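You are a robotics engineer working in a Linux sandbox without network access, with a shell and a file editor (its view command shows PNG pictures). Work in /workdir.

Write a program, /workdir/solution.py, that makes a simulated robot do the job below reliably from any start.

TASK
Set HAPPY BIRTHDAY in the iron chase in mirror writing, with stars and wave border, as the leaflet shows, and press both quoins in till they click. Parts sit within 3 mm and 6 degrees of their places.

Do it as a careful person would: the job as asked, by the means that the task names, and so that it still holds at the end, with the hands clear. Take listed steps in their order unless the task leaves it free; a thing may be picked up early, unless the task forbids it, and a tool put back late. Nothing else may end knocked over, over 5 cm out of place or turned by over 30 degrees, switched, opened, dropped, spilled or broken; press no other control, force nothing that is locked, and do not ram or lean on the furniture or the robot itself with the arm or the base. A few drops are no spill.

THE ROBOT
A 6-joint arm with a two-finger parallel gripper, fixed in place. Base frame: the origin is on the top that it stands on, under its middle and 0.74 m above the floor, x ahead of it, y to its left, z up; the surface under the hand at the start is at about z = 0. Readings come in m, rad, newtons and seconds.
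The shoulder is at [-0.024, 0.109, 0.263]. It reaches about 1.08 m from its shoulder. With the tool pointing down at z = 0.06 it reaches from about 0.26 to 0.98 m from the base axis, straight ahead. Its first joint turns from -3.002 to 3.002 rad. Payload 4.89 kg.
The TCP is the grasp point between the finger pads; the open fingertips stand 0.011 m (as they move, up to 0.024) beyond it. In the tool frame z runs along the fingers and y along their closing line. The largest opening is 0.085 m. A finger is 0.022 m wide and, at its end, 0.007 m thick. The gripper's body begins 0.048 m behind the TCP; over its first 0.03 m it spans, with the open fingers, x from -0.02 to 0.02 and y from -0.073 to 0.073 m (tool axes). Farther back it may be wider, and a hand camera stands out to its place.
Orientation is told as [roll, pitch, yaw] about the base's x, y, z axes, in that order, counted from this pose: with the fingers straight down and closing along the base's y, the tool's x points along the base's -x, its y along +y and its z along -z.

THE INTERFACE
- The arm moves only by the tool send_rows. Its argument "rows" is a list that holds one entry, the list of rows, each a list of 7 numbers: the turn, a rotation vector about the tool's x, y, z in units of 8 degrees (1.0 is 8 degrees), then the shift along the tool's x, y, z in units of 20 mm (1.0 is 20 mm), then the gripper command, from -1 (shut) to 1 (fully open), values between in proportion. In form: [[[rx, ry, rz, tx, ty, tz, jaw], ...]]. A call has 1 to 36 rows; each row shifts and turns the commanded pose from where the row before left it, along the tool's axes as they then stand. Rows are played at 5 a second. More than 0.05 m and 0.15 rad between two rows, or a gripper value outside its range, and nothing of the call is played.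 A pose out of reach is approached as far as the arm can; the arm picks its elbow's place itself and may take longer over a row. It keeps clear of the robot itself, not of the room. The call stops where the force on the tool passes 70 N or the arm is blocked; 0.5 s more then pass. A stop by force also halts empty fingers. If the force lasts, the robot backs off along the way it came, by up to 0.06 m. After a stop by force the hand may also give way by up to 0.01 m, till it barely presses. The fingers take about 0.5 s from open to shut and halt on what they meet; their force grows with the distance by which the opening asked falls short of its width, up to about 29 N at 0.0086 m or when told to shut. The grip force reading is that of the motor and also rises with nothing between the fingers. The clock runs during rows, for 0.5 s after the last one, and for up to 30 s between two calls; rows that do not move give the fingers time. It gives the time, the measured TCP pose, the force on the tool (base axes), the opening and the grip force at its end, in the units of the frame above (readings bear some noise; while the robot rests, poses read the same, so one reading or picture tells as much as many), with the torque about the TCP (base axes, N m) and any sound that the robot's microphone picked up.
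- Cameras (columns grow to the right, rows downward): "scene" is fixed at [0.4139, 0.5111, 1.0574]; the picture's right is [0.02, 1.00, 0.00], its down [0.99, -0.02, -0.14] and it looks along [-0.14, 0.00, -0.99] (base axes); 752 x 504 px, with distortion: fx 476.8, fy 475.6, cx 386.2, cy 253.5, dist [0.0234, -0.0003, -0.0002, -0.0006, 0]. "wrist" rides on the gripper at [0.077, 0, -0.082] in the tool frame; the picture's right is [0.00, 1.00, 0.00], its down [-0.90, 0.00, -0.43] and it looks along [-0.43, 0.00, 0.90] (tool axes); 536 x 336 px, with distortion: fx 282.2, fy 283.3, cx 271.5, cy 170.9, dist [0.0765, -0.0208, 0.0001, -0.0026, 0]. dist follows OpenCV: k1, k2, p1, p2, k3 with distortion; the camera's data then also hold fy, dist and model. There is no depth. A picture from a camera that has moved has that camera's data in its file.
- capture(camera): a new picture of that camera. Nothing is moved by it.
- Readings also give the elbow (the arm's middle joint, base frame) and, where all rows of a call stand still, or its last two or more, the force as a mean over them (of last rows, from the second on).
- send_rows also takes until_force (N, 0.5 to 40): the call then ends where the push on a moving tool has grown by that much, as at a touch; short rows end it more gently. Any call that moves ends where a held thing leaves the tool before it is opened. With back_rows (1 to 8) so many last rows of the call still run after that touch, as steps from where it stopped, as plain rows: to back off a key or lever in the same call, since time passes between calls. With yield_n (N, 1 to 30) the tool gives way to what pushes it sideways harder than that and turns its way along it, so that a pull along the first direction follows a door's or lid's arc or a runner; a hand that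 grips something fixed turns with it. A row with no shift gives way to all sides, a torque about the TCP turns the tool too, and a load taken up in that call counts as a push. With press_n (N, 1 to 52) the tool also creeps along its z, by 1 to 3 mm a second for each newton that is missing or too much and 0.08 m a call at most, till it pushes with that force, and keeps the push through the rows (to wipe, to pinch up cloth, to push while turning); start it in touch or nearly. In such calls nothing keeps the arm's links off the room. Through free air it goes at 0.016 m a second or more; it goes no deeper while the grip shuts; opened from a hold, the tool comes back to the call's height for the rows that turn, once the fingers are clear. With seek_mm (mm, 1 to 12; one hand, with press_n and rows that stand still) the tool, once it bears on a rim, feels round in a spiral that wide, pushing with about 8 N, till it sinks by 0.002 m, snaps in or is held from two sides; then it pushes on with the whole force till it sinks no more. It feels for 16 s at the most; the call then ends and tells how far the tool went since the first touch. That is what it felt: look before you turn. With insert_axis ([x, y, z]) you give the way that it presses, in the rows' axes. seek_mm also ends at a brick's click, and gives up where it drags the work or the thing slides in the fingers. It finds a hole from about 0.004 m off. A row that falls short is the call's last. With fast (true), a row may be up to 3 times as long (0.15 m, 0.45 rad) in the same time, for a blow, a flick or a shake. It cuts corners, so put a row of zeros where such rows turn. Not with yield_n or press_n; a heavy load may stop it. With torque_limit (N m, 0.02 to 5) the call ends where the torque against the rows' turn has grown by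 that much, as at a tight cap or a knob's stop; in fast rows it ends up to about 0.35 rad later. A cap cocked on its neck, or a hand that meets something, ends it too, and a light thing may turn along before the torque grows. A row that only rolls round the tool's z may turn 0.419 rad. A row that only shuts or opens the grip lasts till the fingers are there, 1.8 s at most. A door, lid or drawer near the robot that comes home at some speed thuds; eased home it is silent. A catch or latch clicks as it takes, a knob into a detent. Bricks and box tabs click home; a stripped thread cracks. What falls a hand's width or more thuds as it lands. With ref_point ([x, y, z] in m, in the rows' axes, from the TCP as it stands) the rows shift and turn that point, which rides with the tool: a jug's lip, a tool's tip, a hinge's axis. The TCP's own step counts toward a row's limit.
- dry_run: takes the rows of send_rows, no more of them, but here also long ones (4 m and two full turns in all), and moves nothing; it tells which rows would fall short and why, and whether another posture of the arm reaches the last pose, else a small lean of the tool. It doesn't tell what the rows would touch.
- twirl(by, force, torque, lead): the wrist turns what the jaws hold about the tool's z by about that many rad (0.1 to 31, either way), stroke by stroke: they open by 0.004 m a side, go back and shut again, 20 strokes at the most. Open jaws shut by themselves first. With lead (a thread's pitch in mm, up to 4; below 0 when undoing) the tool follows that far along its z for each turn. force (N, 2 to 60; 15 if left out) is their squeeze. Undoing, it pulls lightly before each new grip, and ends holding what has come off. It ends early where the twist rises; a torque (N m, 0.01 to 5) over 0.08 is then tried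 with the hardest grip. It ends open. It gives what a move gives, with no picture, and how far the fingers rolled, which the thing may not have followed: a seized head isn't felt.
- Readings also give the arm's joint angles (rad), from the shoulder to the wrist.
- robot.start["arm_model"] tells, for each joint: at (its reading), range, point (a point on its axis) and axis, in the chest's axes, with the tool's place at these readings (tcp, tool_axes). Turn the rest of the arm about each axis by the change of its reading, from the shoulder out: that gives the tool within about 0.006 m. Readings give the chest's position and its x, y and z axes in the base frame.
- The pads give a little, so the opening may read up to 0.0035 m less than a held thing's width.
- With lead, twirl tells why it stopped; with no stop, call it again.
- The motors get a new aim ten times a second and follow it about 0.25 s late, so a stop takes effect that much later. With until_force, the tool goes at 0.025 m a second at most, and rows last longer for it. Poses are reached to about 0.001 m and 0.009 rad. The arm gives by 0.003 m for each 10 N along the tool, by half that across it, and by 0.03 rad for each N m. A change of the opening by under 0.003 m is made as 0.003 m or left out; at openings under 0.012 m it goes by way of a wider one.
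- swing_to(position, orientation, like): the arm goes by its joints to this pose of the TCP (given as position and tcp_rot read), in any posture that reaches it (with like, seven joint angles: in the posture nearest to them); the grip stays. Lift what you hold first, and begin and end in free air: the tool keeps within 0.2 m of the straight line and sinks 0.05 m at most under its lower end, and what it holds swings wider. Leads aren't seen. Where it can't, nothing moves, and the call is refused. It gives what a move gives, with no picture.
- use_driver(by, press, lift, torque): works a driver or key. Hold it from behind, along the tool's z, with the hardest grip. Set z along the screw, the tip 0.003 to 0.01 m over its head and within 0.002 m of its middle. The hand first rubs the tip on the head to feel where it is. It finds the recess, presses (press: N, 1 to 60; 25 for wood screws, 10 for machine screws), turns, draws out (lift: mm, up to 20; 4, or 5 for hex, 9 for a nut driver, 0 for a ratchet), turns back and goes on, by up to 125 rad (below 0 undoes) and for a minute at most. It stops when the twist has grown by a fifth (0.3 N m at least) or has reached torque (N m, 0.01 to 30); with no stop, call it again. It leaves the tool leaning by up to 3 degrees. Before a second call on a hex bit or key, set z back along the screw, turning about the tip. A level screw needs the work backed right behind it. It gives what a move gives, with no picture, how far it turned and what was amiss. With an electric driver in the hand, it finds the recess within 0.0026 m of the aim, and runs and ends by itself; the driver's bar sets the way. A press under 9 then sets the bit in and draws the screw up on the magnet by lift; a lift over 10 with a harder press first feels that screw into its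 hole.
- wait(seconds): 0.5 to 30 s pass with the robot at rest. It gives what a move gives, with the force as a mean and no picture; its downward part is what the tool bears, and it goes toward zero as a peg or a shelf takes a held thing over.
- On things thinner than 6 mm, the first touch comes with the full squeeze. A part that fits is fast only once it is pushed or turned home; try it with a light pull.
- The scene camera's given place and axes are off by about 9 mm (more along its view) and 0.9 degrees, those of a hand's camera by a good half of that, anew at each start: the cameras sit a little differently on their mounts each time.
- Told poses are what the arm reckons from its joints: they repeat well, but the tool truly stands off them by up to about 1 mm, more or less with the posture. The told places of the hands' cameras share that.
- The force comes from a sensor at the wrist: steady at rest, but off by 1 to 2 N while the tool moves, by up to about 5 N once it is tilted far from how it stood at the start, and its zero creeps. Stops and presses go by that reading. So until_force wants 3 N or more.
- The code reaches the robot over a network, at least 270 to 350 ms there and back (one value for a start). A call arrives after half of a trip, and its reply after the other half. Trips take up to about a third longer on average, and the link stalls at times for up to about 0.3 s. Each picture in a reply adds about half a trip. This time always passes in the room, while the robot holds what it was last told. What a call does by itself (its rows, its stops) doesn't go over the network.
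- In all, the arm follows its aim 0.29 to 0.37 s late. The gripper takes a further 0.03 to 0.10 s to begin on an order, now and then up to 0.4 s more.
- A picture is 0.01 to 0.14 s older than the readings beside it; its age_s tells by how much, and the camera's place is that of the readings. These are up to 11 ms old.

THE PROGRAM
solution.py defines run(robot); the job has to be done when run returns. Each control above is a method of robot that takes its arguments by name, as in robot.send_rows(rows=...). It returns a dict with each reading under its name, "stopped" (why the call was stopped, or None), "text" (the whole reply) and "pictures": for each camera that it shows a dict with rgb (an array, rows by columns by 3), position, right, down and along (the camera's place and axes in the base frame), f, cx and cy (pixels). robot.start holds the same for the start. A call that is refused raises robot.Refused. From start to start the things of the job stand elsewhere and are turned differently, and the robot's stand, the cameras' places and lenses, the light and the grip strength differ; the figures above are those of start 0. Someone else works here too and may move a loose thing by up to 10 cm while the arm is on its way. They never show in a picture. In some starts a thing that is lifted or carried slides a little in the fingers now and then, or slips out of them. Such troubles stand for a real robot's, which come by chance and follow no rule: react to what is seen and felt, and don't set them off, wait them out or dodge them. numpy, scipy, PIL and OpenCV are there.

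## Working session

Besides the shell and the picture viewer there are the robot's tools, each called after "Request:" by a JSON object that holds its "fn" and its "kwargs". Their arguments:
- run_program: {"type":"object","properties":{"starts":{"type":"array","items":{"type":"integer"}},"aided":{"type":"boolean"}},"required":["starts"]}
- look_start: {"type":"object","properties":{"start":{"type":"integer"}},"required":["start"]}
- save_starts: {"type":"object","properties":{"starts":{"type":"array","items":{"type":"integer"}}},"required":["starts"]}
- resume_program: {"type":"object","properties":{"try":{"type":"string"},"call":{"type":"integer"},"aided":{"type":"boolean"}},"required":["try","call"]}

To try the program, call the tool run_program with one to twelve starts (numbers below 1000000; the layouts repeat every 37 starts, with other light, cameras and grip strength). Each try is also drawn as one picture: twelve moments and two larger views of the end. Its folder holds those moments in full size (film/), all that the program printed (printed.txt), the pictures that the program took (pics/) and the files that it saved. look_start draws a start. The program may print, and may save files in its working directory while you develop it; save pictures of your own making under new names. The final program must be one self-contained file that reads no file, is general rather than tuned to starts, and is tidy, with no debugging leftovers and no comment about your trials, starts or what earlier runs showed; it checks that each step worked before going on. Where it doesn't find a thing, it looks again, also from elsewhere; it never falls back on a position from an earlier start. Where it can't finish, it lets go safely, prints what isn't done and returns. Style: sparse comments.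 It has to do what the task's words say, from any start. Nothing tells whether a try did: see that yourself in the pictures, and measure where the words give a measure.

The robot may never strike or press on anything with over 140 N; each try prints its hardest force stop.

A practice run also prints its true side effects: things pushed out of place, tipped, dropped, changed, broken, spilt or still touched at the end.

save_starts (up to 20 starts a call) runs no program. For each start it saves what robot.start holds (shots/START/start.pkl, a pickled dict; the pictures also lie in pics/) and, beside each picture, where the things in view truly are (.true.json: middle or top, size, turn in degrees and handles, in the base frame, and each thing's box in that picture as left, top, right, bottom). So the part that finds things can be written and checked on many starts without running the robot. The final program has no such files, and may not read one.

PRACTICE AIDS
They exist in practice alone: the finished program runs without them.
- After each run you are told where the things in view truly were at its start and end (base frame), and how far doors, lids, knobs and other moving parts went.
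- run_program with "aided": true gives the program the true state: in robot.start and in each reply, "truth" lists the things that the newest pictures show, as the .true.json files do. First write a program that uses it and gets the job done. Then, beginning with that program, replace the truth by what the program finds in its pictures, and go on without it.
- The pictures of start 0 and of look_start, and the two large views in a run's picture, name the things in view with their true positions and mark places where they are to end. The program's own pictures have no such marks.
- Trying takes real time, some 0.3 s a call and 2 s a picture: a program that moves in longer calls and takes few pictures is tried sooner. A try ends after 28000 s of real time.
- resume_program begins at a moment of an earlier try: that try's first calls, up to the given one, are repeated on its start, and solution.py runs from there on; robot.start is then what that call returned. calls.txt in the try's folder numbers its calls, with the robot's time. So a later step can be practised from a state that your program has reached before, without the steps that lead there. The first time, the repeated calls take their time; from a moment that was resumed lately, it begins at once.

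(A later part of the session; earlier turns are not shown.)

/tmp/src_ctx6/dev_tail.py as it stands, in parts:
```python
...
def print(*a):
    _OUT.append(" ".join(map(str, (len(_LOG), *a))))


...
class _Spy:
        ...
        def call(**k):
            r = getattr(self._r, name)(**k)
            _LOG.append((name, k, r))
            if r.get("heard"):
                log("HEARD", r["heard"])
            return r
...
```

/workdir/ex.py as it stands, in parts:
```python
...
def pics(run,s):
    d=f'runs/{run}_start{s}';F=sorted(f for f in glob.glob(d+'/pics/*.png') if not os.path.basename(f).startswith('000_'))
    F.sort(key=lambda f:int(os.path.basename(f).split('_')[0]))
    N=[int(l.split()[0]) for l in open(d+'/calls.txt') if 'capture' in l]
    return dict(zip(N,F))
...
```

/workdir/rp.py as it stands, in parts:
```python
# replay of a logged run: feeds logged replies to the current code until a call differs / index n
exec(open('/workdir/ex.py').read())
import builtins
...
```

Request:
{"fn": "run_program", "kwargs": {"starts": [6,15,25,31,2,27,45,59,36,13,28,9], "aided": true}}

```text
start 6: the program ran to its end; ended at 2120 s after 812 calls; force stops 0; side effects: none; picture: runs/017_start6/film.png
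truly, at the start (base frame, m): iron chase middle [0.21, -0.535, 0.017], turned 177.0 degrees; star block middle [0.44, -0.256, 0.021], turned -170.0 degrees; letter h block middle [0.367, -0.428, 0.021], turned -144.0 degrees; letter a block middle [0.225, -0.782, 0.021], turned -96.0 degrees; letter p block middle [0.274, -0.194, 0.021], turned 99.0 degrees; letter p block middle [0.285, -0.41, 0.021], turned 148.0 degrees; letter y block middle [0.366, -0.942, 0.017], turned 11.0 degrees; star block middle [0.31, -0.856, 0.021], turned -128.0 degrees; letter b block middle [0.378, -0.713, 0.021], turned 69.0 degrees; letter i block middle [0.255, -0.241, 0.021], turned -112.0 degrees; letter r block middle [0.273, -0.911, 0.021], turned -85.0 degrees; letter t block middle [0.156, -0.386, 0.012], turned -178.0 degrees; letter h block middle [0.234, -0.716, 0.021], turned -40.0 degrees; letter d block middle [0.154, -0.291, 0.017], turned 123.0 degrees; letter a block middle [0.203, -0.819, 0.021], turned -92.0 degrees; letter y block middle [0.414, -0.201, 0.021], turned -58.0 degrees
truly, at the end (base frame, m): iron chase middle [0.208, -0.545, 0.017], turned 174.0 degrees; star block middle [0.369, -0.625, 0.021], turned -180.0 degrees; letter h block middle [0.203, -0.538, 0.027], turned 174.0 degrees; letter a block middle [0.173, -0.587, 0.027], turned 174.0 degrees; letter p block middle [0.211, -0.591, 0.028], turned 174.0 degrees; letter p block middle [0.192, -0.589, 0.027], turned 174.0 degrees; letter y block middle [0.401, -0.471, 0.021], turned -150.0 degrees; star block middle [0.136, -0.583, 0.026], turned 174.0 degrees; letter b block middle [0.139, -0.531, 0.026], turned 174.0 degrees; letter i block middle [0.153, -0.533, 0.026], turned 174.0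 degrees; letter r block middle [0.169, -0.535, 0.027], turned 174.0 degrees; letter t block middle [0.186, -0.536, 0.027], turned 174.0 degrees; letter h block middle [0.156, -0.585, 0.026], turned 174.0 degrees; letter d block middle [0.221, -0.539, 0.028], turned 174.0 degrees; letter a block middle [0.238, -0.541, 0.028], turned 174.0 degrees; letter y block middle [0.231, -0.593, 0.028], turned 173.0 degrees
8 troubles; 812 Not done: the quoin of line 2 is not pressed in. 812 time 2118.7 cpu 372 calls 812 pictures 283

start 15: the simulator could not run this start; take another

start 25: the program ran to its end; ended at 1859 s after 699 calls; force stops 0; side effects: none; picture: runs/017_start25/film.png
truly, at the start (base frame, m): iron chase middle [0.201, 0.59, 0.019], turned 45.0 degrees; star block middle [-0.093, 0.469, 0.021], turned -119.0 degrees; letter h block middle [-0.006, 0.584, 0.021], turned 0.0 degrees; letter a block middle [0.43, 0.728, 0.021], turned -15.0 degrees; letter p block middle [0.023, 0.379, 0.021], turned -82.0 degrees; letter p block middle [0.083, 0.642, 0.021], turned 7.0 degrees; letter y block middle [0.309, 0.9, 0.021], turned -141.0 degrees; star block middle [0.466, 0.861, 0.018], turned -68.0 degrees; letter b block middle [0.29, 0.785, 0.021], turned -48.0 degrees; letter i block middle [0.248, 0.454, 0.006], turned 124.0 degrees; letter r block middle [0.399, 0.891, 0.021], turned -103.0 degrees; letter t block middle [0.175, 0.422, 0.021], turned -167.0 degrees; letter h block middle [0.353, 0.654, 0.021], turned 31.0 degrees; letter d block middle [-0.017, 0.409, 0.021], turned -104.0 degrees; letter a block middle [0.449, 0.786, 0.021], turned 12.0 degrees; letter y block middle [-0.113, 0.422, 0.021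], turned 118.0 degrees
truly, at the end (base frame, m): iron chase middle [0.202, 0.591, 0.019], turned 45.0 degrees; star block middle [0.217, 0.671, 0.029], turned 45.0 degrees; letter h block middle [0.21, 0.59, 0.029], turned 45.0 degrees; letter a block middle [0.191, 0.644, 0.029], turned 45.0 degrees; letter p block middle [0.164, 0.618, 0.029], turned 45.0 degrees; letter p block middle [0.178, 0.631, 0.029], turned 45.0 degrees; letter y block middle [0.172, 0.552, 0.029], turned 45.0 degrees; star block middle [0.136, 0.589, 0.029], turned 45.0 degrees; letter b block middle [0.256, 0.636, 0.029], turned 45.0 degrees; letter i block middle [0.246, 0.626, 0.029], turned -135.0 degrees; letter r block middle [0.234, 0.614, 0.029], turned 45.0 degrees; letter t block middle [0.222, 0.602, 0.029], turned 45.0 degrees; letter h block middle [0.203, 0.657, 0.029], turned 45.0 degrees; letter d block middle [0.198, 0.578, 0.029], turned 45.0 degrees; letter a block middle [0.186, 0.565, 0.029], turned 45.0 degrees; letter y block middle [0.15, 0.604, 0.029], turned 45.0 degrees
3 troubles; 699 The forme is set, and both quoins have clicked. 699 time 1858.4 cpu 284 calls 699 pictures 187

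start 31: the program ran to its end; ended at 1313 s after 521 calls; force stops 0; side effects: none; picture: runs/017_start31/film.png
truly, at the start (base frame, m): iron chase middle [0.233, 0.538, 0.017], turned 139.0 degrees; star block middle [-0.123, 0.406, 0.021], turned 63.0 degrees; letter h block middle [0.176, 0.704, 0.021], turned -62.0 degrees; letter a block middle [0.4, 0.701, 0.021], turned 106.0 degrees; letter p block middle [0.1, 0.393, 0.021], turned -121.0 degrees; letter p block middle [-0.091, 0.576, 0.01], turned -61.0 degrees; letter y block middle [0.315, 0.897, 0.021], turned -123.0 degrees; star block middle [0.302, 0.801, 0.021], turned -68.0 degrees; letter b block middle [0.245, 0.779, 0.021], turned -136.0 degrees; letter i block middle [0.025, 0.279, 0.021], turned -66.0 degrees; letter r block middle [0.413, 0.873, 0.021], turned 10.0 degrees; letter t block middle [-0.013, 0.434, 0.021], turned 51.0 degrees; letter h block middle [0.424, 0.754, 0.021], turned 54.0 degrees; letter d block middle [0.193, 0.335, 0.012], turned 80.0 degrees; letter a block middle [0.485, 0.822, 0.021], turned 87.0 degrees; letter y block middle [-0.099, 0.331, 0.01], turned 164.0 degrees
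truly, at the end (base frame, m): iron chase middle [0.233, 0.538, 0.017], turned 139.0 degrees; star block middle [0.239, 0.472, 0.027], turned 139.0 degrees; letter h block middle [0.167, 0.535, 0.028], turned 139.0 degrees; letter a block middle [0.18, 0.523, 0.028], turned 139.0 degrees; letter p block middle [0.194, 0.511, 0.028], turned 139.0 degrees; letter p block middle [0.209, 0.498, 0.027], turned 139.0 degrees; letter y block middle [0.223, 0.485, 0.027], turned 139.0 degrees; star block middle [0.152, 0.548, 0.029], turned 139.0 degrees; letter b block middle [0.184, 0.589, 0.029], turned 139.0 degrees; letter i block middle [0.195, 0.579, 0.028], turned -41.0 degrees; letter r block middle [0.207, 0.569, 0.028], turned 139.0 degrees; letter t block middle [0.22, 0.557, 0.028], turned 139.0 degrees; letter h block middle [0.233, 0.546, 0.028], turned 139.0 degrees; letter d block middle [0.246, 0.534, 0.027], turned 139.0 degrees; letter a block middle [0.26, 0.523, 0.027], turned 139.0 degrees; letter y block middle [0.274, 0.511, 0.027], turned 139.0 degrees
1 troubles; 521 The forme is set, and both quoins have clicked. 521 time 1312.4 cpu 200 calls 521 pictures 137

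start 2: the simulator could not run this start; take another

start 27: the simulator could not run this start; take another

start 45: the program ran to its end; ended at 1621 s after 608 calls; force stops 0; side effects: none; picture: runs/017_start45/film.png
truly, at the start (base frame, m): iron chase middle [0.275, -0.56, 0.019], turned -90.0 degrees; star block middle [0.45, -0.325, 0.021], turned -160.0 degrees; letter h block middle [0.45, -0.475, 0.021], turned 174.0 degrees; letter a block middle [0.238, -0.843, 0.021], turned -75.0 degrees; letter p block middle [0.276, -0.235, 0.021], turned 20.0 degrees; letter p block middle [0.468, -0.556, 0.01], turned -3.0 degrees; letter y block middle [0.289, -0.924, 0.021], turned 93.0 degrees; star block middle [0.353, -0.781, 0.021], turned 26.0 degrees; letter b block middle [0.406, -0.771, 0.021], turned 38.0 degrees; letter i block middle [0.146, -0.317, 0.006], turned 0.0 degrees; letter r block middle [0.342, -0.906, 0.021], turned 83.0 degrees; letter t block middle [0.053, -0.549, 0.012], turned 46.0 degrees; letter h block middle [0.239, -0.781, 0.021], turned -36.0 degrees; letter d block middle [0.301, -0.305, 0.021], turned 7.0 degrees; letter a block middle [0.103, -0.715, 0.012], turned 150.0 degrees; letter y block middle [0.401, -0.208, 0.021], turned 62.0 degrees
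truly, at the end (base frame, m): iron chase middle [0.274, -0.561, 0.019], turned -90.0 degrees; star block middle [0.319, -0.513, 0.029], turned -90.0 degrees; letter h block middle [0.267, -0.566, 0.029], turned -90.0 degrees; letter a block middle [0.267, -0.531, 0.029], turned -90.0 degrees; letter p block middle [0.319, -0.572, 0.029], turned -90.0 degrees; letter p block middle [0.319, -0.553, 0.029], turned -90.0 degrees; letter y block middle [0.267, -0.512, 0.029], turned -90.0 degrees; star block middle [0.319, -0.629, 0.029], turned -90.0 degrees; letter b block middle [0.267, -0.631, 0.029], turned -90.0 degrees; letter i block middle [0.267, -0.616, 0.029], turned -90.0 degrees; letter r block middle [0.267, -0.6, 0.029], turned -90.0 degrees; letter t block middle [0.267, -0.583, 0.029], turned -90.0 degrees; letter h block middle [0.319, -0.609, 0.029], turned -90.0 degrees; letter d block middle [0.267, -0.549, 0.029], turned -90.0 degrees; letter a block middle [0.319, -0.591, 0.029], turned -90.0 degrees; letter y block middle [0.319, -0.534, 0.029], turned -90.0 degrees
2 troubles; 608 The forme is set, and both quoins have clicked. 608 time 1620.1 cpu 208 calls 608 pictures 158

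start 59: the program did not end by itself; ended at 319 s after 96 calls; force stops 0; side effects: none; picture: runs/017_start59/film.png
truly, at the start (base frame, m): iron chase middle [0.275, -0.56, 0.019], turned -90.0 degrees; star block middle [0.406, -0.253, 0.021], turned -127.0 degrees; letter h block middle [0.345, -0.409, 0.021], turned -17.0 degrees; letter a block middle [0.243, -0.71, 0.021], turned 5.0 degrees; letter p block middle [0.331, -0.2, 0.021], turned 27.0 degrees; letter p block middle [0.405, -0.364, 0.021], turned 133.0 degrees; letter y block middle [0.298, -0.908, 0.021], turned -134.0 degrees; star block middle [0.462, -0.814, 0.019], turned 125.0 degrees; letter b block middle [0.423, -0.751, 0.021], turned 30.0 degrees; letter i block middle [0.09, -0.523, 0.012], turned 6.0 degrees; letter r block middle [0.414, -0.903, 0.021], turned 96.0 degrees; letter t block middle [0.282, -0.214, 0.021], turned -172.0 degrees; letter h block middle [0.202, -0.73, 0.021], turned -170.0 degrees; letter d block middle [0.178, -0.371, 0.021], turned 0.0 degrees; letter a block middle [0.154, -0.715, 0.017], turned -53.0 degrees; letter y block middle [0.464, -0.304, 0.018], turned -114.0 degrees
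truly, at the end (base frame, m): iron chase middle [0.275, -0.56, 0.019], turned -90.0 degrees; star block middle [0.406, -0.253, 0.021], turned -127.0 degrees; letter h block middle [0.345, -0.409, 0.021], turned -17.0 degrees; letter a block middle [0.243, -0.71, 0.021], turned 5.0 degrees; letter p block middle [0.331, -0.2, 0.021], turned 27.0 degrees; letter p block middle [0.405, -0.364, 0.021], turned 133.0 degrees; letter y block middle [0.298, -0.908, 0.021], turned -134.0 degrees; star block middle [0.462, -0.814, 0.019], turned 125.0 degrees; letter b block middle [0.423, -0.751, 0.021], turned 30.0 degrees; letter i block middle [0.09, -0.523, 0.012], turned 6.0 degrees; letter r block middle [0.414, -0.903, 0.021], turned 96.0 degrees; letter t block middle [0.282, -0.214, 0.021], turned -172.0 degrees; letter h block middle [0.202, -0.73, 0.021], turned -170.0 degrees; letter d block middle [0.178, -0.371, 0.021], turned 0.0 degrees; letter a block middle [0.154, -0.715, 0.017], turned -53.0 degrees; wave border middle [0.387, -0.493, 0.021], turned 79.0 degrees

start 36: the program ran to its end; ended at 3692 s after 1375 calls; force stops 0; side effects: none; picture: runs/017_start36/film.png
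truly, at the start (base frame, m): iron chase middle [0.202, 0.59, 0.019], turned 45.0 degrees; star block middle [-0.086, 0.503, 0.021], turned -173.0 degrees; letter h block middle [0.013, 0.559, 0.021], turned 166.0 degrees; letter a block middle [0.425, 0.732, 0.021], turned 128.0 degrees; letter p block middle [0.164, 0.346, 0.012], turned 64.0 degrees; letter p block middle [0.087, 0.723, 0.021], turned 59.0 degrees; letter y block middle [0.3, 0.863, 0.021], turned 58.0 degrees; star block middle [0.402, 0.773, 0.021], turned -112.0 degrees; letter b block middle [0.205, 0.778, 0.021], turned 88.0 degrees; letter i block middle [0.236, 0.439, 0.006], turned -117.0 degrees; letter r block middle [0.424, 0.871, 0.021], turned -107.0 degrees; letter t block middle [0.009, 0.332, 0.021], turned -13.0 degrees; letter h block middle [0.366, 0.639, 0.021], turned 35.0 degrees; letter d block middle [0.019, 0.278, 0.021], turned 103.0 degrees; letter a block middle [0.502, 0.805, 0.021], turned -42.0 degrees; letter y block middle [-0.104, 0.387, 0.021], turned 128.0 degrees
truly, at the end (base frame, m): iron chase middle [0.202, 0.591, 0.019], turned 45.0 degrees; star block middle [0.136, 0.589, 0.029], turned 45.0 degrees; letter h block middle [0.204, 0.657, 0.029], turned 45.0 degrees; letter a block middle [0.191, 0.644, 0.029], turned 45.0 degrees; letter p block middle [0.165, 0.618, 0.029], turned 45.0 degrees; letter p block middle [0.178, 0.631, 0.029], turned 45.0 degrees; letter y block middle [0.151, 0.604, 0.029], turned 45.0 degrees; star block middle [0.218, 0.671, 0.029], turned 45.0 degrees; letter b block middle [0.256, 0.636, 0.029], turned 45.0 degrees; letter i block middle [0.246, 0.626, 0.029], turned -135.0 degrees; letter r block middle [0.234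, 0.614, 0.029], turned 45.0 degrees; letter t block middle [0.222, 0.602, 0.029], turned 45.0 degrees; letter h block middle [0.21, 0.59, 0.029], turned 45.0 degrees; letter d block middle [0.198, 0.578, 0.029], turned 45.0 degrees; letter a block middle [0.186, 0.566, 0.029], turned 45.0 degrees; letter y block middle [0.172, 0.552, 0.029], turned 45.0 degrees
13 troubles; 1375 The forme is set, and both quoins have clicked. 1375 time 3691.5 cpu 807 calls 1375 pictures 509

start 13: the program ran to its end; ended at 3410 s after 1131 calls; force stops 0; side effects: none; picture: runs/017_start13/film.png
truly, at the start (base frame, m): iron chase middle [0.459, -0.163, 0.017], turned 134.0 degrees; star block middle [0.446, 0.148, 0.021], turned 104.0 degrees; letter h block middle [0.532, 0.071, 0.021], turned -62.0 degrees; letter a block middle [0.641, -0.323, 0.021], turned -51.0 degrees; letter p block middle [0.324, -0.201, 0.012], turned 83.0 degrees; letter p block middle [0.445, 0.007, 0.021], turned 137.0 degrees; letter y block middle [0.769, -0.401, 0.021], turned 175.0 degrees; star block middle [0.88, -0.222, 0.018], turned -85.0 degrees; letter b block middle [0.651, -0.096, 0.021], turned 178.0 degrees; letter i block middle [0.277, 0.115, 0.021], turned -83.0 degrees; letter r block middle [0.822, -0.339, 0.021], turned -140.0 degrees; letter t block middle [0.166, -0.088, 0.012], turned -45.0 degrees; letter h block middle [0.674, -0.359, 0.021], turned 165.0 degrees; letter d block middle [0.296, -0.045, 0.021], turned -141.0 degrees; letter a block middle [0.725, -0.443, 0.021], turned -134.0 degrees; letter y block middle [0.4, 0.202, 0.021], turned -132.0 degrees
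truly, at the end (base frame, m): iron chase middle [0.46, -0.162, 0.017], turned 134.0 degrees; star block middle [0.38, -0.145, 0.027], turned 134.0 degrees; letter h block middle [0.393, -0.159, 0.027], turned 134.0 degrees; letter a block middle [0.406, -0.173, 0.027], turned 134.0 degrees; letter p block middle [0.418, -0.186, 0.027], turned 134.0 degrees; letter p block middle [0.432, -0.2, 0.027], turned 134.0 degrees; letter y block middle [0.498, -0.193, 0.028], turned 134.0 degrees; star block middle [0.46, -0.229, 0.027], turned 134.0 degrees; letter b block middle [0.416, -0.107, 0.028], turned 134.0 degrees; letter i block middle [0.426, -0.118, 0.028], turned -46.0 degrees; letter r block middle [0.437, -0.129, 0.028], turned 134.0 degrees; letter t block middle [0.449, -0.142, 0.028], turned 134.0 degrees; letter h block middle [0.46, -0.154, 0.028], turned 134.0 degrees; letter d block middle [0.473, -0.167, 0.028], turned 134.0 degrees; letter a block middle [0.484, -0.179, 0.028], turned 134.0 degrees; letter y block middle [0.446, -0.214, 0.027], turned 134.0 degrees
solution.py:1092: RuntimeWarning: All-NaN slice encountered
  if np.nanmedian(mosaic(views, "green", patch)) - self.optics.board_green > 0.22:
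10 troubles; 1131 Not done: the quoin of line 2 is not pressed in. 1131 time 3408.7 cpu 691 calls 1131 pictures 437

start 28: the program ran to its end; ended at 1452 s after 557 calls; force stops 0; side effects: none; picture: runs/017_start28/film.png
truly, at the start (base frame, m): iron chase middle [0.275, -0.51, 0.019], turned -90.0 degrees; star block middle [0.402, -0.232, 0.021], turned 71.0 degrees; letter h block middle [0.396, -0.643, 0.021], turned -54.0 degrees; letter a block middle [0.152, -0.661, 0.017], turned -85.0 degrees; letter p block middle [0.299, -0.145, 0.021], turned -71.0 degrees; letter p block middle [0.29, -0.345, 0.021], turned -93.0 degrees; letter y block middle [0.31, -0.901, 0.01], turned -114.0 degrees; star block middle [0.383, -0.873, 0.021], turned 85.0 degrees; letter b block middle [0.448, -0.385, 0.021], turned 66.0 degrees; letter i block middle [0.152, -0.569, 0.017], turned -84.0 degrees; letter r block middle [0.291, -0.788, 0.021], turned 55.0 degrees; letter t block middle [0.112, -0.52, 0.012], turned -85.0 degrees; letter h block middle [0.225, -0.675, 0.021], turned -90.0 degrees; letter d block middle [0.094, -0.326, 0.012], turned -98.0 degrees; letter a block middle [0.206, -0.829, 0.021], turned 166.0 degrees; letter y block middle [0.351, -0.174, 0.021], turned -46.0 degrees
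truly, at the end (base frame, m): iron chase middle [0.275, -0.51, 0.019], turned -90.0 degrees; star block middle [0.321, -0.578, 0.029], turned -90.0 degrees; letter h block middle [0.269, -0.516, 0.029], turned -90.0 degrees; letter a block middle [0.321, -0.54, 0.029], turned -90.0 degrees; letter p block middle [0.321, -0.503, 0.029], turned -90.0 degrees; letter p block middle [0.321, -0.522, 0.029], turned -90.0 degrees; letter y block middle [0.269, -0.462, 0.029], turned -90.0 degrees; star block middle [0.321, -0.462, 0.029], turned -90.0 degrees; letter b block middle [0.269, -0.58, 0.029], turned -90.0 degrees; letter i block middle [0.269, -0.566, 0.029], turned 90.0 degrees; letter r block middle [0.269, -0.55, 0.029], turned -90.0 degrees; letter t block middle [0.269, -0.533, 0.029], turned -90.0 degrees; letter h block middle [0.321, -0.558, 0.029], turned -90.0 degrees; letter d block middle [0.269, -0.498, 0.029], turned -90.0 degrees; letter a block middle [0.269, -0.481, 0.029], turned -90.0 degrees; letter y block middle [0.321, -0.483, 0.029], turned -90.0 degrees
0 troubles; 557 The forme is set, and both quoins have clicked. 557 time 1451.5 cpu 171 calls 557 pictures 137

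start 9: the simulator could not run this start; take another
```

```bash
cd /workdir; cat > tr.sh <<'E'
#!/bin/bash
# troubles of a run
r=$1; shift
for d in runs/${r}_start*; do echo "== $d"; [ -f $d/out.txt ] && grep -h "Looking again\|SLID\|MISREAD\|ASKEW\|SHUN\|BACK OUT\|Trying\|shove\|short\|Traceback\|Not done\|^[0-9]* time" $d/out.txt | cut -c1-120 | awk '{k=$0; sub(/^[0-9]+ /,"",k); c[k]++; if(c[k]==1){o[++n]=k}; f[k]=f[k]","$1} END{for(i=1;i<=n;i++)print substr(f[o[i]],2,40),"|",o[i]}'; done
E
chmod +x tr.sh; ./tr.sh 017; ls runs/ | grep 017; cat runs/017_start59/printed.txt; tail -5 runs/017_start59/calls.txt
```

```text
== runs/017_start13
298 | shift <T e0.73 L0.94 v3 sure flat > [   0.    0. 1000.] [-280.3 -254.4    7. ] lean 0.77 0.77 to [   0.    0. 1000.]
306 | Looking again: something is in the way of putting a part down
443,538,624,705,781,856,932,1007,1089 | Looking again: 'wave' is not found
455 | BACK OUT time: 1191.5
out | out of reach, approached as far as the arm can: row 1 (row 1: the arm would meet the robot's body; short by 0.021 m and 
456,549,792,794 | Trying another viewpoint: out of reach
548 | BACK OUT time: 1520.8
out | out of reach, approached as far as the arm can: row 4 (row 4: the arm would meet the robot's body; short by 0.004 m and 
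791 | BACK OUT time: 2284.2
out | out of reach, approached as far as the arm can: row 4 (row 4: the arm would meet the robot's body; short by 0.023 m and 
793 | BACK OUT time: 2288.1
out | out of reach, approached as far as the arm can: row 4 (row 4: the arm would meet the robot's body; short by 0.02 m and 0
1131 | Not done: 'wave' is not set in line 3.
1131 | Not done: 'quoin' is not set in line 1.
1131 | Not done: 'quoin' is not set in line 2.
1131 | Not done: the quoin of line 1 is not pressed in.
1131 | Not done: the quoin of line 2 is not pressed in.
1131 | time 3408.7 cpu 691 calls 1131 pictures 437
== runs/017_start15
== runs/017_start2
== runs/017_start25
168 | short [ 0.   5.6 -5.5 -0.5  1.   3.7]
175 | Looking again: 'Y' does not sit in its place
340 | short [ 6.   5.6  0.8 -1.8  0.1  4. ]
347 | Looking again: 'T' does not sit in its place
360 | Looking again: 'T' is not found
511 | shove <wave e0.19 L0.00 v3 sure flat [0.41, 0.41, 0.31, 0.3]> [   0. 1000.    0.] [ 19.2 165.1   4. ]
688 | short [ 3.7  6.5  2.9 -0.1 -0.6  9.5]
696 | short [ 2.4  5.6 -6.4 -4.7  0.1  8.9]
699 | time 1858.4 cpu 284 calls 699 pictures 187
== runs/017_start27
== runs/017_start28
288 | SLID
546 | short [ 0.7  3.  -1.1 -0.1 -0.3  9. ]
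554 | short [-0.3  1.8 -0.2 -3.5  0.3  7.1]
557 | time 1451.5 cpu 171 calls 557 pictures 137
== runs/017_start31
453 | Looking again: stopped in row 4: the held thing left the tool; the commanded pose is now the measured one
510 | short [1.6 2.3 1.7 0.2 0.  8.6]
518 | short [-1.2  3.6  1.5 -4.2  0.1  8.7]
521 | time 1312.4 cpu 200 calls 521 pictures 137
== runs/017_start36
100 | short [  0.6 -10.    1.5  -2.1   0.3   3.6]
107,350 | Looking again: 'H' does not sit in its place
129,171,207,243 | Looking again: 'H' does not go into its channel
148,220 | SLID
343 | short [10.  -1.   5.  -1.  -2.1  3.9]
618 | Looking again: 'D' is not where it was
745,840,941,1026,1107,1184 | Looking again: 'wave' is not found
1364 | short [-1.9  0.8  5.5 -0.2 -1.  11. ]
1372 | short [-3.  -5.  -1.4 -3.7 -0.1  8.4]
1375 | time 3691.5 cpu 807 calls 1375 pictures 509
== runs/017_start45
172,206 | Looking again: stopped in row 5: the held thing left the tool; the commanded pose is now the measured one
597 | short [ 0.7  6.   6.2 -0.2  0.4  9.5]
605 | short [ 3.3  3.8 -0.5 -4.2 -0.7  8.4]
608 | time 1620.1 cpu 208 calls 608 pictures 158
== runs/017_start59
== runs/017_start6
259 | SLID
316 | short [-44.6  -8.5  17.4  10.3  -3.7  24.1]
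340 | shove <wave e0.35 L0.32 v4 sure flat [0.48, 0.48, 0.35, 0.24]> [    0. -1000.    -0.] [-180.8  162.     4. ]
361 | shove <wave e0.35 L0.48 v4 sure [0.59, 0.52, 0.37, 0.32]> [ -4.3 996.  -89.1] [-229.8  161.4    4.1]
402 | short [-0.2 18.2  0.1  3.  -0.4  4.2]
411 | Looking again: a part is not where it was put down
546,666,702,738,774 | Looking again: the fingers met something
572,604 | Looking again: '*' does not go into its channel
812,812 | Not done: '*' is not set in line 1.
812 | Not done: 'H' is not set in line 1.
812 | Not done: 'A' is not set in line 1.
812,812 | Not done: 'P' is not set in line 1.
812 | Not done: 'Y' is not set in line 1.
812 | Not done: 'B' is not set in line 2.
812 | Not done: 'I' is not set in line 2.
812 | Not done: 'R' is not set in line 2.
812 | Not done: 'T' is not set in line 2.
812 | Not done: 'H' is not set in line 2.
812 | Not done: 'D' is not set in line 2.
812 | Not done: 'A' is not set in line 2.
812 | Not done: 'Y' is not set in line 2.
812 | Not done: 'wave' is not set in line 3.
812 | Not done: 'quoin' is not set in line 1.
812 | Not done: 'quoin' is not set in line 2.
812 | Not done: the quoin of line 1 is not pressed in.
812 | Not done: the quoin of line 2 is not pressed in.
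812 | time 2118.7 cpu 372 calls 812 pictures 283
== runs/017_start9
017_start13
017_start15
017_start2
017_start25
017_start27
017_start28
017_start31
017_start36
017_start45
017_start59
017_start6
017_start9
92 301.4 s capture
93 308.1 s send_rows
94 308.4 s capture
95 318.3 s send_rows
96 318.6 s capture
```

```bash
cd /workdir; grep -v "part <" runs/017_start6/out.txt | awk '$1>=305 && $1<=680' | cut -c1-190
```

```text
305 sink 4 False [-5.1  0.1 -0.4] [-0.4, 0.0, 0.7]
307 slide False [1.8 0.1 0.8] [-2.3, 1.0, -0.1]
310 seated A True <A e0.74 L0.97 v1 > [ -5.5 -17.7   5.4  -1.    0.8  -0.2] [44.7 73.6]
310 shift <Y e0.38 L0.89 v3 sure > [ 91.2 212.7 972.9] [382.9  55.6  10.5] lean 0.95 0.87 to [   0.    0. 1000.] [-210.   -0.   16.] 
312 confirm Y True <Y e0.78 L0.86 v1 > [ 78.5   5.3 -24.9  -0.1  -1.3   0.8]
314 grip 20.5m 20.0m [-11.6 -44.4  -6.5   2.3  -0.2   0.3]
316 short [-44.6  -8.5  17.4  10.3  -3.7  24.1]
319 inspect True <Y e0.00 L0.00 v1 > [ 0.  66.2 -0.   0.3  0.4  0.1]
325 staged <Y e0.82 L0.99 v1 sure flat > [   0.    0. 1000.] [-5.   0.  -0.   0.1  0.6 -0.4]
327 confirm Y True <Y e0.49 L0.96 v1 flat > [ 0.  -0.  10.   0.4  0.4 -0. ]
329 grip 34.1m 34.0m [-2.  -4.  -1.3  0.5 -0.7  0.3]
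332 inspect True <Y e0.78 L0.97 v1 > [ 0.  14.5  0.1  1.5 -0.3  0.4]
332 chase [62.2 61.9] [-6.5 -5.3 -1.9  0.1  0.1 -0.8]
333 brink False [-5.2 -0.1 14.2]
334 sink 4 True [-4.9 -0.2  3.3] [-0.5, -0.5, 0.6]
335 sink 8 True [-4.9 -0.   3.3] [-0.6, -0.4, 0.6]
337 slide False [1.5 0.1 4.4] [-0.8, -0.3, -0.4]
340 seated Y True <Y e0.89 L0.98 v1 > [-0.5  2.8 -3.6 -0.4  0.3 -0.3] [68.1 61.3]
340 shove <wave e0.35 L0.32 v4 sure flat [0.48, 0.48, 0.35, 0.24]> [    0. -1000.    -0.] [-180.8  162.     4. ]
343 pushed False [-0.9 57.6 -0.3]
361 shove <wave e0.35 L0.48 v4 sure [0.59, 0.52, 0.37, 0.32]> [ -4.3 996.  -89.1] [-229.8  161.4    4.1]
364 pushed False [-0.3 37.3 -0. ]
384 shift <wave e0.51 L0.54 v4 sure flat [0.55, 0.41, 0.36, 0.29]> [    0. -1000.    -0.] [-258.7  162.     4. ] lean 0.94 0.34 to [1000.    0.    0.] [-90.   90.   82.5] 
387 confirm wave True <wave e0.00 L0.00 v1 flat > [  0.  -21.6  -0.    1.6   0.   -0.3]
389 grip 21.1m 23.0m [ 2.   2.1  0.1  0.7  0.1 -1.4]
392 inspect True <wave e0.00 L0.00 v1 > [  0.3 -27.    1.    0.2  -0.2   0.3]
396 staged <wave e0.51 L0.00 v4 sure flat [0.55, 0.41, 0.36, 0.29]> [1000.    0.    0.] [ 3.   2.4 -3.2  3.2 -0.4 -0.3]
396 shift <wave e0.51 L0.00 v4 sure flat [0.55, 0.41, 0.36, 0.29]> [1000.    0.    0.] [-89.5  90.   82.5] lean 0.87 0.50 to [   0.    0. 1000.] [-240.   -0.   16.] 
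398 confirm wave True <wave e0.77 L0.95 v1 flat > [-43.1   0.    0.    0.   -0.6   2.2]
400 grip 16.7m 17.0m [-4.4 -0.4 -0.6 -0.1 -0.6  0.2]
402 short [-0.2 18.2  0.1  3.  -0.4  4.2]
405 inspect False <wave e0.01 L-0.09 v1 > [ -0.  -44.3   0.   -0.5  -0.2  -0.2]
411 staged None None [-2.  -5.8  5.3  1.8  0.6  2.5]
411 Looking again: a part is not where it was put down
411 trouble 1022.30 
422 closely * [False] <* e0.02 L-0.28 v1 > [-4.  32.  -4.4 -1.9 -0.7  1. ]
424 closely * [False, False] <* e0.01 L-0.46 v1 > [-5.6 32.8 -7.4 -1.4  0.3  1.1]
426 closely * [False, False, False] <* e0.01 L-0.40 v1 > [-8.2 32.2  6.1 -3.   1.3  0.8]
428 closely H [False] <H e0.33 L0.41 v1 > [-16.5 -25.1  -4.6  -3.8  -2.4   2.6]
430 closely H [False, False] <H e0.31 L0.10 v1 > [-13.4 -26.9   5.2  -3.9  -2.3   0.5]
432 closely H [False, False, False] <H e0.29 L0.51 v1 > [-19.8 -28.1   4.6  -4.   -0.5   3.3]
434 closely A [False] <A e0.21 L0.22 v1 > [-29.3 -38.1   7.5  -3.1  -2.    0.9]
436 closely A [False, False] <A e0.18 L0.05 v1 > [-26.1 -38.7   9.9  -2.7  -1.2   0.8]
438 closely A [False, False, False] <A e0.08 L0.13 v1 > [-29.3 -35.  -20.2  -0.7  -1.4   1.5]
440 closely P [False] <P e0.15 L0.04 v1 > [-6.2 10.4 -1.5  1.2 -1.4 -0.1]
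442 closely P [False, False] <P e0.11 L-0.15 v1 > [-12.7  11.1  -2.2   0.3   0.6  -0.8]
444 closely P [False, False, False] <P e0.20 L0.08 v1 > [-12.    9.2 -14.5   1.4   0.3  -0.8]
446 closely P [False] <P e0.14 L0.06 v1 > [-3.4 18.3 17.9  1.3 -1.   0.3]
448 closely P [False, False] <P e0.12 L-0.15 v1 > [ -3.2  21.5 -40.   -0.2   1.7   1. ]
450 closely P [False, False, False] <P e0.15 L0.21 v1 > [-7.6 13.1  8.8 -1.  -0.3  1. ]
452 closely Y [False] <Y e0.10 L0.09 v1 > [ 9.7 -5.9  5.5 -4.8  1.2 -0.7]
454 closely Y [False, False] <Y e0.01 L-0.30 v1 > [11.3 -4.  -5.1 -1.4 -0.  -0.7]
456 closely Y [False, False, False] <Y e0.03 L-0.17 v1 > [  9.9  -2.3 -21.1  -2.3  -0.8   0.2]
458 closely * [False] <* e0.03 L0.49 v1 > [  0.8 -12.4   5.4  -1.4   1.3   0.9]
460 closely * [False, False] <* e0.11 L0.32 v1 > [  7.4 -10.5 -14.5  -2.6   0.6   1. ]
462 closely * [False, False, False] <* e0.06 L0.57 v1 > [-0.2 -7.3 15.4 -2.5 -1.   1.6]
464 closely B [False] <B e0.11 L0.08 v1 > [-1.8  4.1  8.3 -3.4  1.3  0.3]
466 closely B [False, False] <B e0.01 L-0.10 v1 > [ 0.9  4.1 13.  -2.2 -0.1 -0.6]
468 closely B [False, False, False] <B e0.13 L0.06 v1 > [ -2.3   5.5 -19.9  -3.5   1.3   0.1]
470 closely I [False] <I e0.13 L0.29 v1 > [ 9.1  2.4 39.7  1.   1.9 -1.7]
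472 closely I [False, False] <I e0.03 L-0.07 v1 > [11.5  1.3  2.6  1.4  0.2 -2.1]
474 closely I [False, False, False] <I e0.19 L0.42 v1 > [ 7.2  6.8 -0.1  0.5  1.7 -2.1]
476 closely R [False] <R e0.09 L-0.16 v1 > [  2.7 -47.5   5.9  -1.5   1.7   2.1]
478 closely R [False, False] <R e0.02 L-0.23 v1 > [  4.7 -43.6   8.   -0.    0.9   2. ]
480 closely R [False, False, False] <R e0.10 L-0.18 v1 > [  6.4 -46.9   8.8  -2.2   0.4   2.3]
482 closely T [False] <T e0.05 L-0.02 v1 > [ 37.5 -21.5 -12.7   2.4   1.5  -0.1]
484 closely T [False, False] <T e0.07 L-0.03 v1 > [ 33.7 -22.9  -8.2   2.4   2.7   1. ]
486 closely T [False, False, False] <T e0.01 L-0.34 v1 > [ 38.2 -22.1   4.3  -1.6   0.6   0.1]
488 closely H [False] <H e0.12 L0.03 v1 > [ 34.5 -33.8 -15.5   1.2  -0.5   1.3]
490 closely H [False, False] <H e0.03 L-0.04 v1 > [ 30.9 -35.5  -3.3   0.2   0.1   0.8]
492 closely H [False, False, False] <H e0.03 L-0.11 v1 > [ 26.5 -10.1  -2.8   2.3   2.8   0.3]
494 closely D [False] <D e0.02 L-0.08 v1 > [ 15.4   8.2 -20.6   0.5   1.2  -0.7]
496 closely D [False, False] <D e0.01 L-0.00 v1 > [17.4  7.  -7.4 -0.7 -0.5 -1.1]
498 closely D [False, False, False] <D e0.09 L0.10 v1 > [18.1 12.1 18.7  1.9  0.7 -0.5]
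500 closely A [False] <A e0.05 L-0.11 v1 > [14.1 -6.2  6.  -0.1  1.2  2.2]
502 closely A [False, False] <A e0.01 L0.06 v1 > [15.  -7.  12.3 -0.6  0.4  1.9]
504 closely A [False, False, False] <A e0.07 L-0.20 v1 > [ 19.4  -3.6 -10.8   0.9  -0.4   2.7]
506 closely Y [False] <Y e0.01 L-0.29 v1 > [20.8 17.9 -5.5 -0.9  0.8 -1. ]
508 closely Y [False, False] <Y e0.01 L-0.16 v1 > [22.1 18.2 -8.2 -0.4  1.2 -0.5]
510 closely Y [False, False, False] <Y e0.07 L-0.03 v1 > [ 24.1   2.7 -47.5  -4.4  -0.2  -0.4]
530 shift <Y e0.58 L0.96 v5 sure > [ 73.2  13.8 997.2] [-17.6 -54.3  23.3] lean 1.00 1.00 to [   0.    0. 1000.] [-90.  90.  16.] 
532 confirm Y True <Y e0.83 L0.99 v1 > [ 4.9  4.2 -4.5  0.1  0.  -0. ]
534 grip 34.1m 34.0m [ 0.1 -3.1 -2.   0.3 -0.1 -3.5]
537 inspect True <Y e0.65 L0.87 v1 > [ -0.4 -50.5   0.6  -0.   -0.2  -0.3]
543 staged <Y e0.88 L0.99 v1 sure flat > [  -0.    0. 1000.] [ 1.  -2.1  0.4  1.1  0.4  1.1]
543 shift <* e0.55 L0.98 v5 sure > [ 33.7  -5.1 999.4] [ 34.2 -59.2  23.4] lean 1.00 1.00 to [   0.    0. 1000.] [120. -90.  16.] 
545 confirm * True <* e0.72 L0.98 v1 > [ 8.2 -3.6  9.1  0.1  0.2  0.1]
546 Looking again: the fingers met something
546 trouble 1461.80 
557 confirm * True <* e0.56 L0.97 v1 flat > [-0.  -0.   3.7  3.4 -0.6  0. ]
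559 grip 34.1m 34.0m [-0.   3.   0.9 -0.3  0.4 -3.6]
562 inspect True <* e0.42 L0.82 v1 > [-0.  55.5  0.1  1.2  0.1  0. ]
562 chase [37.4 13.8] [ 9.7 -2.4 -3.8  1.7 -0.2  0.8]
563 brink True [-4.4 -0.3 28.7]
566 inspect True <* e0.43 L0.82 v1 > [-0.1 58.4  0.2  0.7 -0.  -0.2]
566 chase [36.6 28.4] [ 1.3 -4.9 -9.3  1.8 -0.4 -0.5]
567 brink True [-4.5 -0.1 28.7]
570 inspect True <* e0.43 L0.81 v1 > [-0.1 56.9  0.1  0.5 -0.  -0.4]
570 chase [41.  14.8] [ 5.6 -3.1 -2.8  1.  -0.9 -1.3]
571 brink True [-4.3  0.3 29.6]
572 Looking again: '*' does not go into its channel
572 trouble 1530.50 
581 inspect True <* e0.29 L0.90 v1 > [-0.  46.4  0.  -0.2  0.3 -0.7]
587 staged <* e0.65 L0.99 v1 sure flat > [  -0.    0. 1000.] [ 4.  -0.  -0.   0.  -0.3 -3.3]
589 confirm * True <* e0.64 L0.97 v1 flat > [-0.  -0.   3.9 -0.4 -0.  -0. ]
591 grip 34.1m 34.0m [-4.  -2.   2.5  0.1  0.  -0. ]
594 inspect True <* e0.47 L0.81 v1 > [ 0.  42.1 -0.1  0.2 -0.1  0.2]
594 chase [50.8 21.7] [-4.9  1.4  7.8  0.1 -0.7  0.3]
595 brink True [-5.8  0.  33.2]
598 inspect True <* e0.49 L0.81 v1 > [ 0.  43.6 -0.   0.2  0.3 -0. ]
598 chase [42.4 27.9] [ 2.6 -1.7  1.3  0.7 -1.  -0.8]
599 brink True [-5.7  0.3 33.4]
602 inspect True <* e0.47 L0.81 v1 > [ 0.  44.6 -0.   0.2  0.2 -0.1]
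602 chase [50.5 28.2] [-6.1  0.  -4.4  0.6 -0.3 -0.5]
603 brink True [-5.5 -0.1 33.7]
604 Looking again: '*' does not go into its channel
604 trouble 1602.40 
657 inspect True <* e0.65 L0.93 v1 > [  0.  -31.4   0.1  -0.1   0.4   2.6]
663 staged <* e0.68 L0.99 v1 sure flat > [  -0.    0. 1000.] [-2.  -1.   3.6 -0.   0.   4.7]
663 shift <A e0.66 L0.95 v5 sure > [-11.8  13.6 999.8] [-23.4 -72.5  23.3] lean 1.00 1.00 to [   0.    0. 1000.] [ 150. -120.   16.] 
665 confirm A True <A e0.81 L0.96 v1 > [ 2.1  2.9 -1.8 -0.2 -0.2  0.6]
666 Looking again: the fingers met something
666 trouble 1740.20 
```

```bash
cd /workdir; cat mont.py; cat > sh.py <<'E'
# sh.py run start call... -> v/m.png
exec(open('/workdir/ex.py').read())
run,s=sys.argv[1:3];P=pics(run,s);K=[]
for a in sys.argv[3:]:
    if '-' in a: lo,hi=map(int,a.split('-'));K+=[k for k in P if lo<=k<=hi]
    else: K.append(min(P,key=lambda k:abs(k-int(a))))
ims=[]
for k in K:
    im=cv2.resize(cv2.imread(P[k]),(536,336));cv2.putText(im,str(k),(5,20),0,.7,(0,0,255),2);ims.append(im)
n=3 if len(ims)>4 else 2
while len(ims)%n:ims.append(ims[0]*0)
cv2.imwrite('v/m.png',np.vstack([np.hstack(ims[i:i+n]) for i in range(0,len(ims),n)]));print(K)
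E
python3 sh.py 017 6 392-420
```

```text
import sys,cv2,numpy as np
def mont(ims,cols,scale=1):
    ims=[cv2.resize(i,None,fx=scale,fy=scale,interpolation=cv2.INTER_CUBIC) if scale!=1 else i for i in ims]
    h=max(i.shape[0] for i in ims);w=max(i.shape[1] for i in ims)
    rows=(len(ims)+cols-1)//cols
    M=np.zeros((rows*h,cols*w,3),np.uint8)
    for k,i in enumerate(ims):
        M[k//cols*h:k//cols*h+i.shape[0],k%cols*w:k%cols*w+i.shape[1]]=i
    return M
if __name__=='__main__':
    out=sys.argv[1];cols=int(sys.argv[2]);sc=float(sys.argv[3])
    cv2.imwrite(out,mont([cv2.imread(f) for f in sys.argv[4:]],cols,sc))
[392, 398, 405, 411, 414, 416, 418, 420]
```

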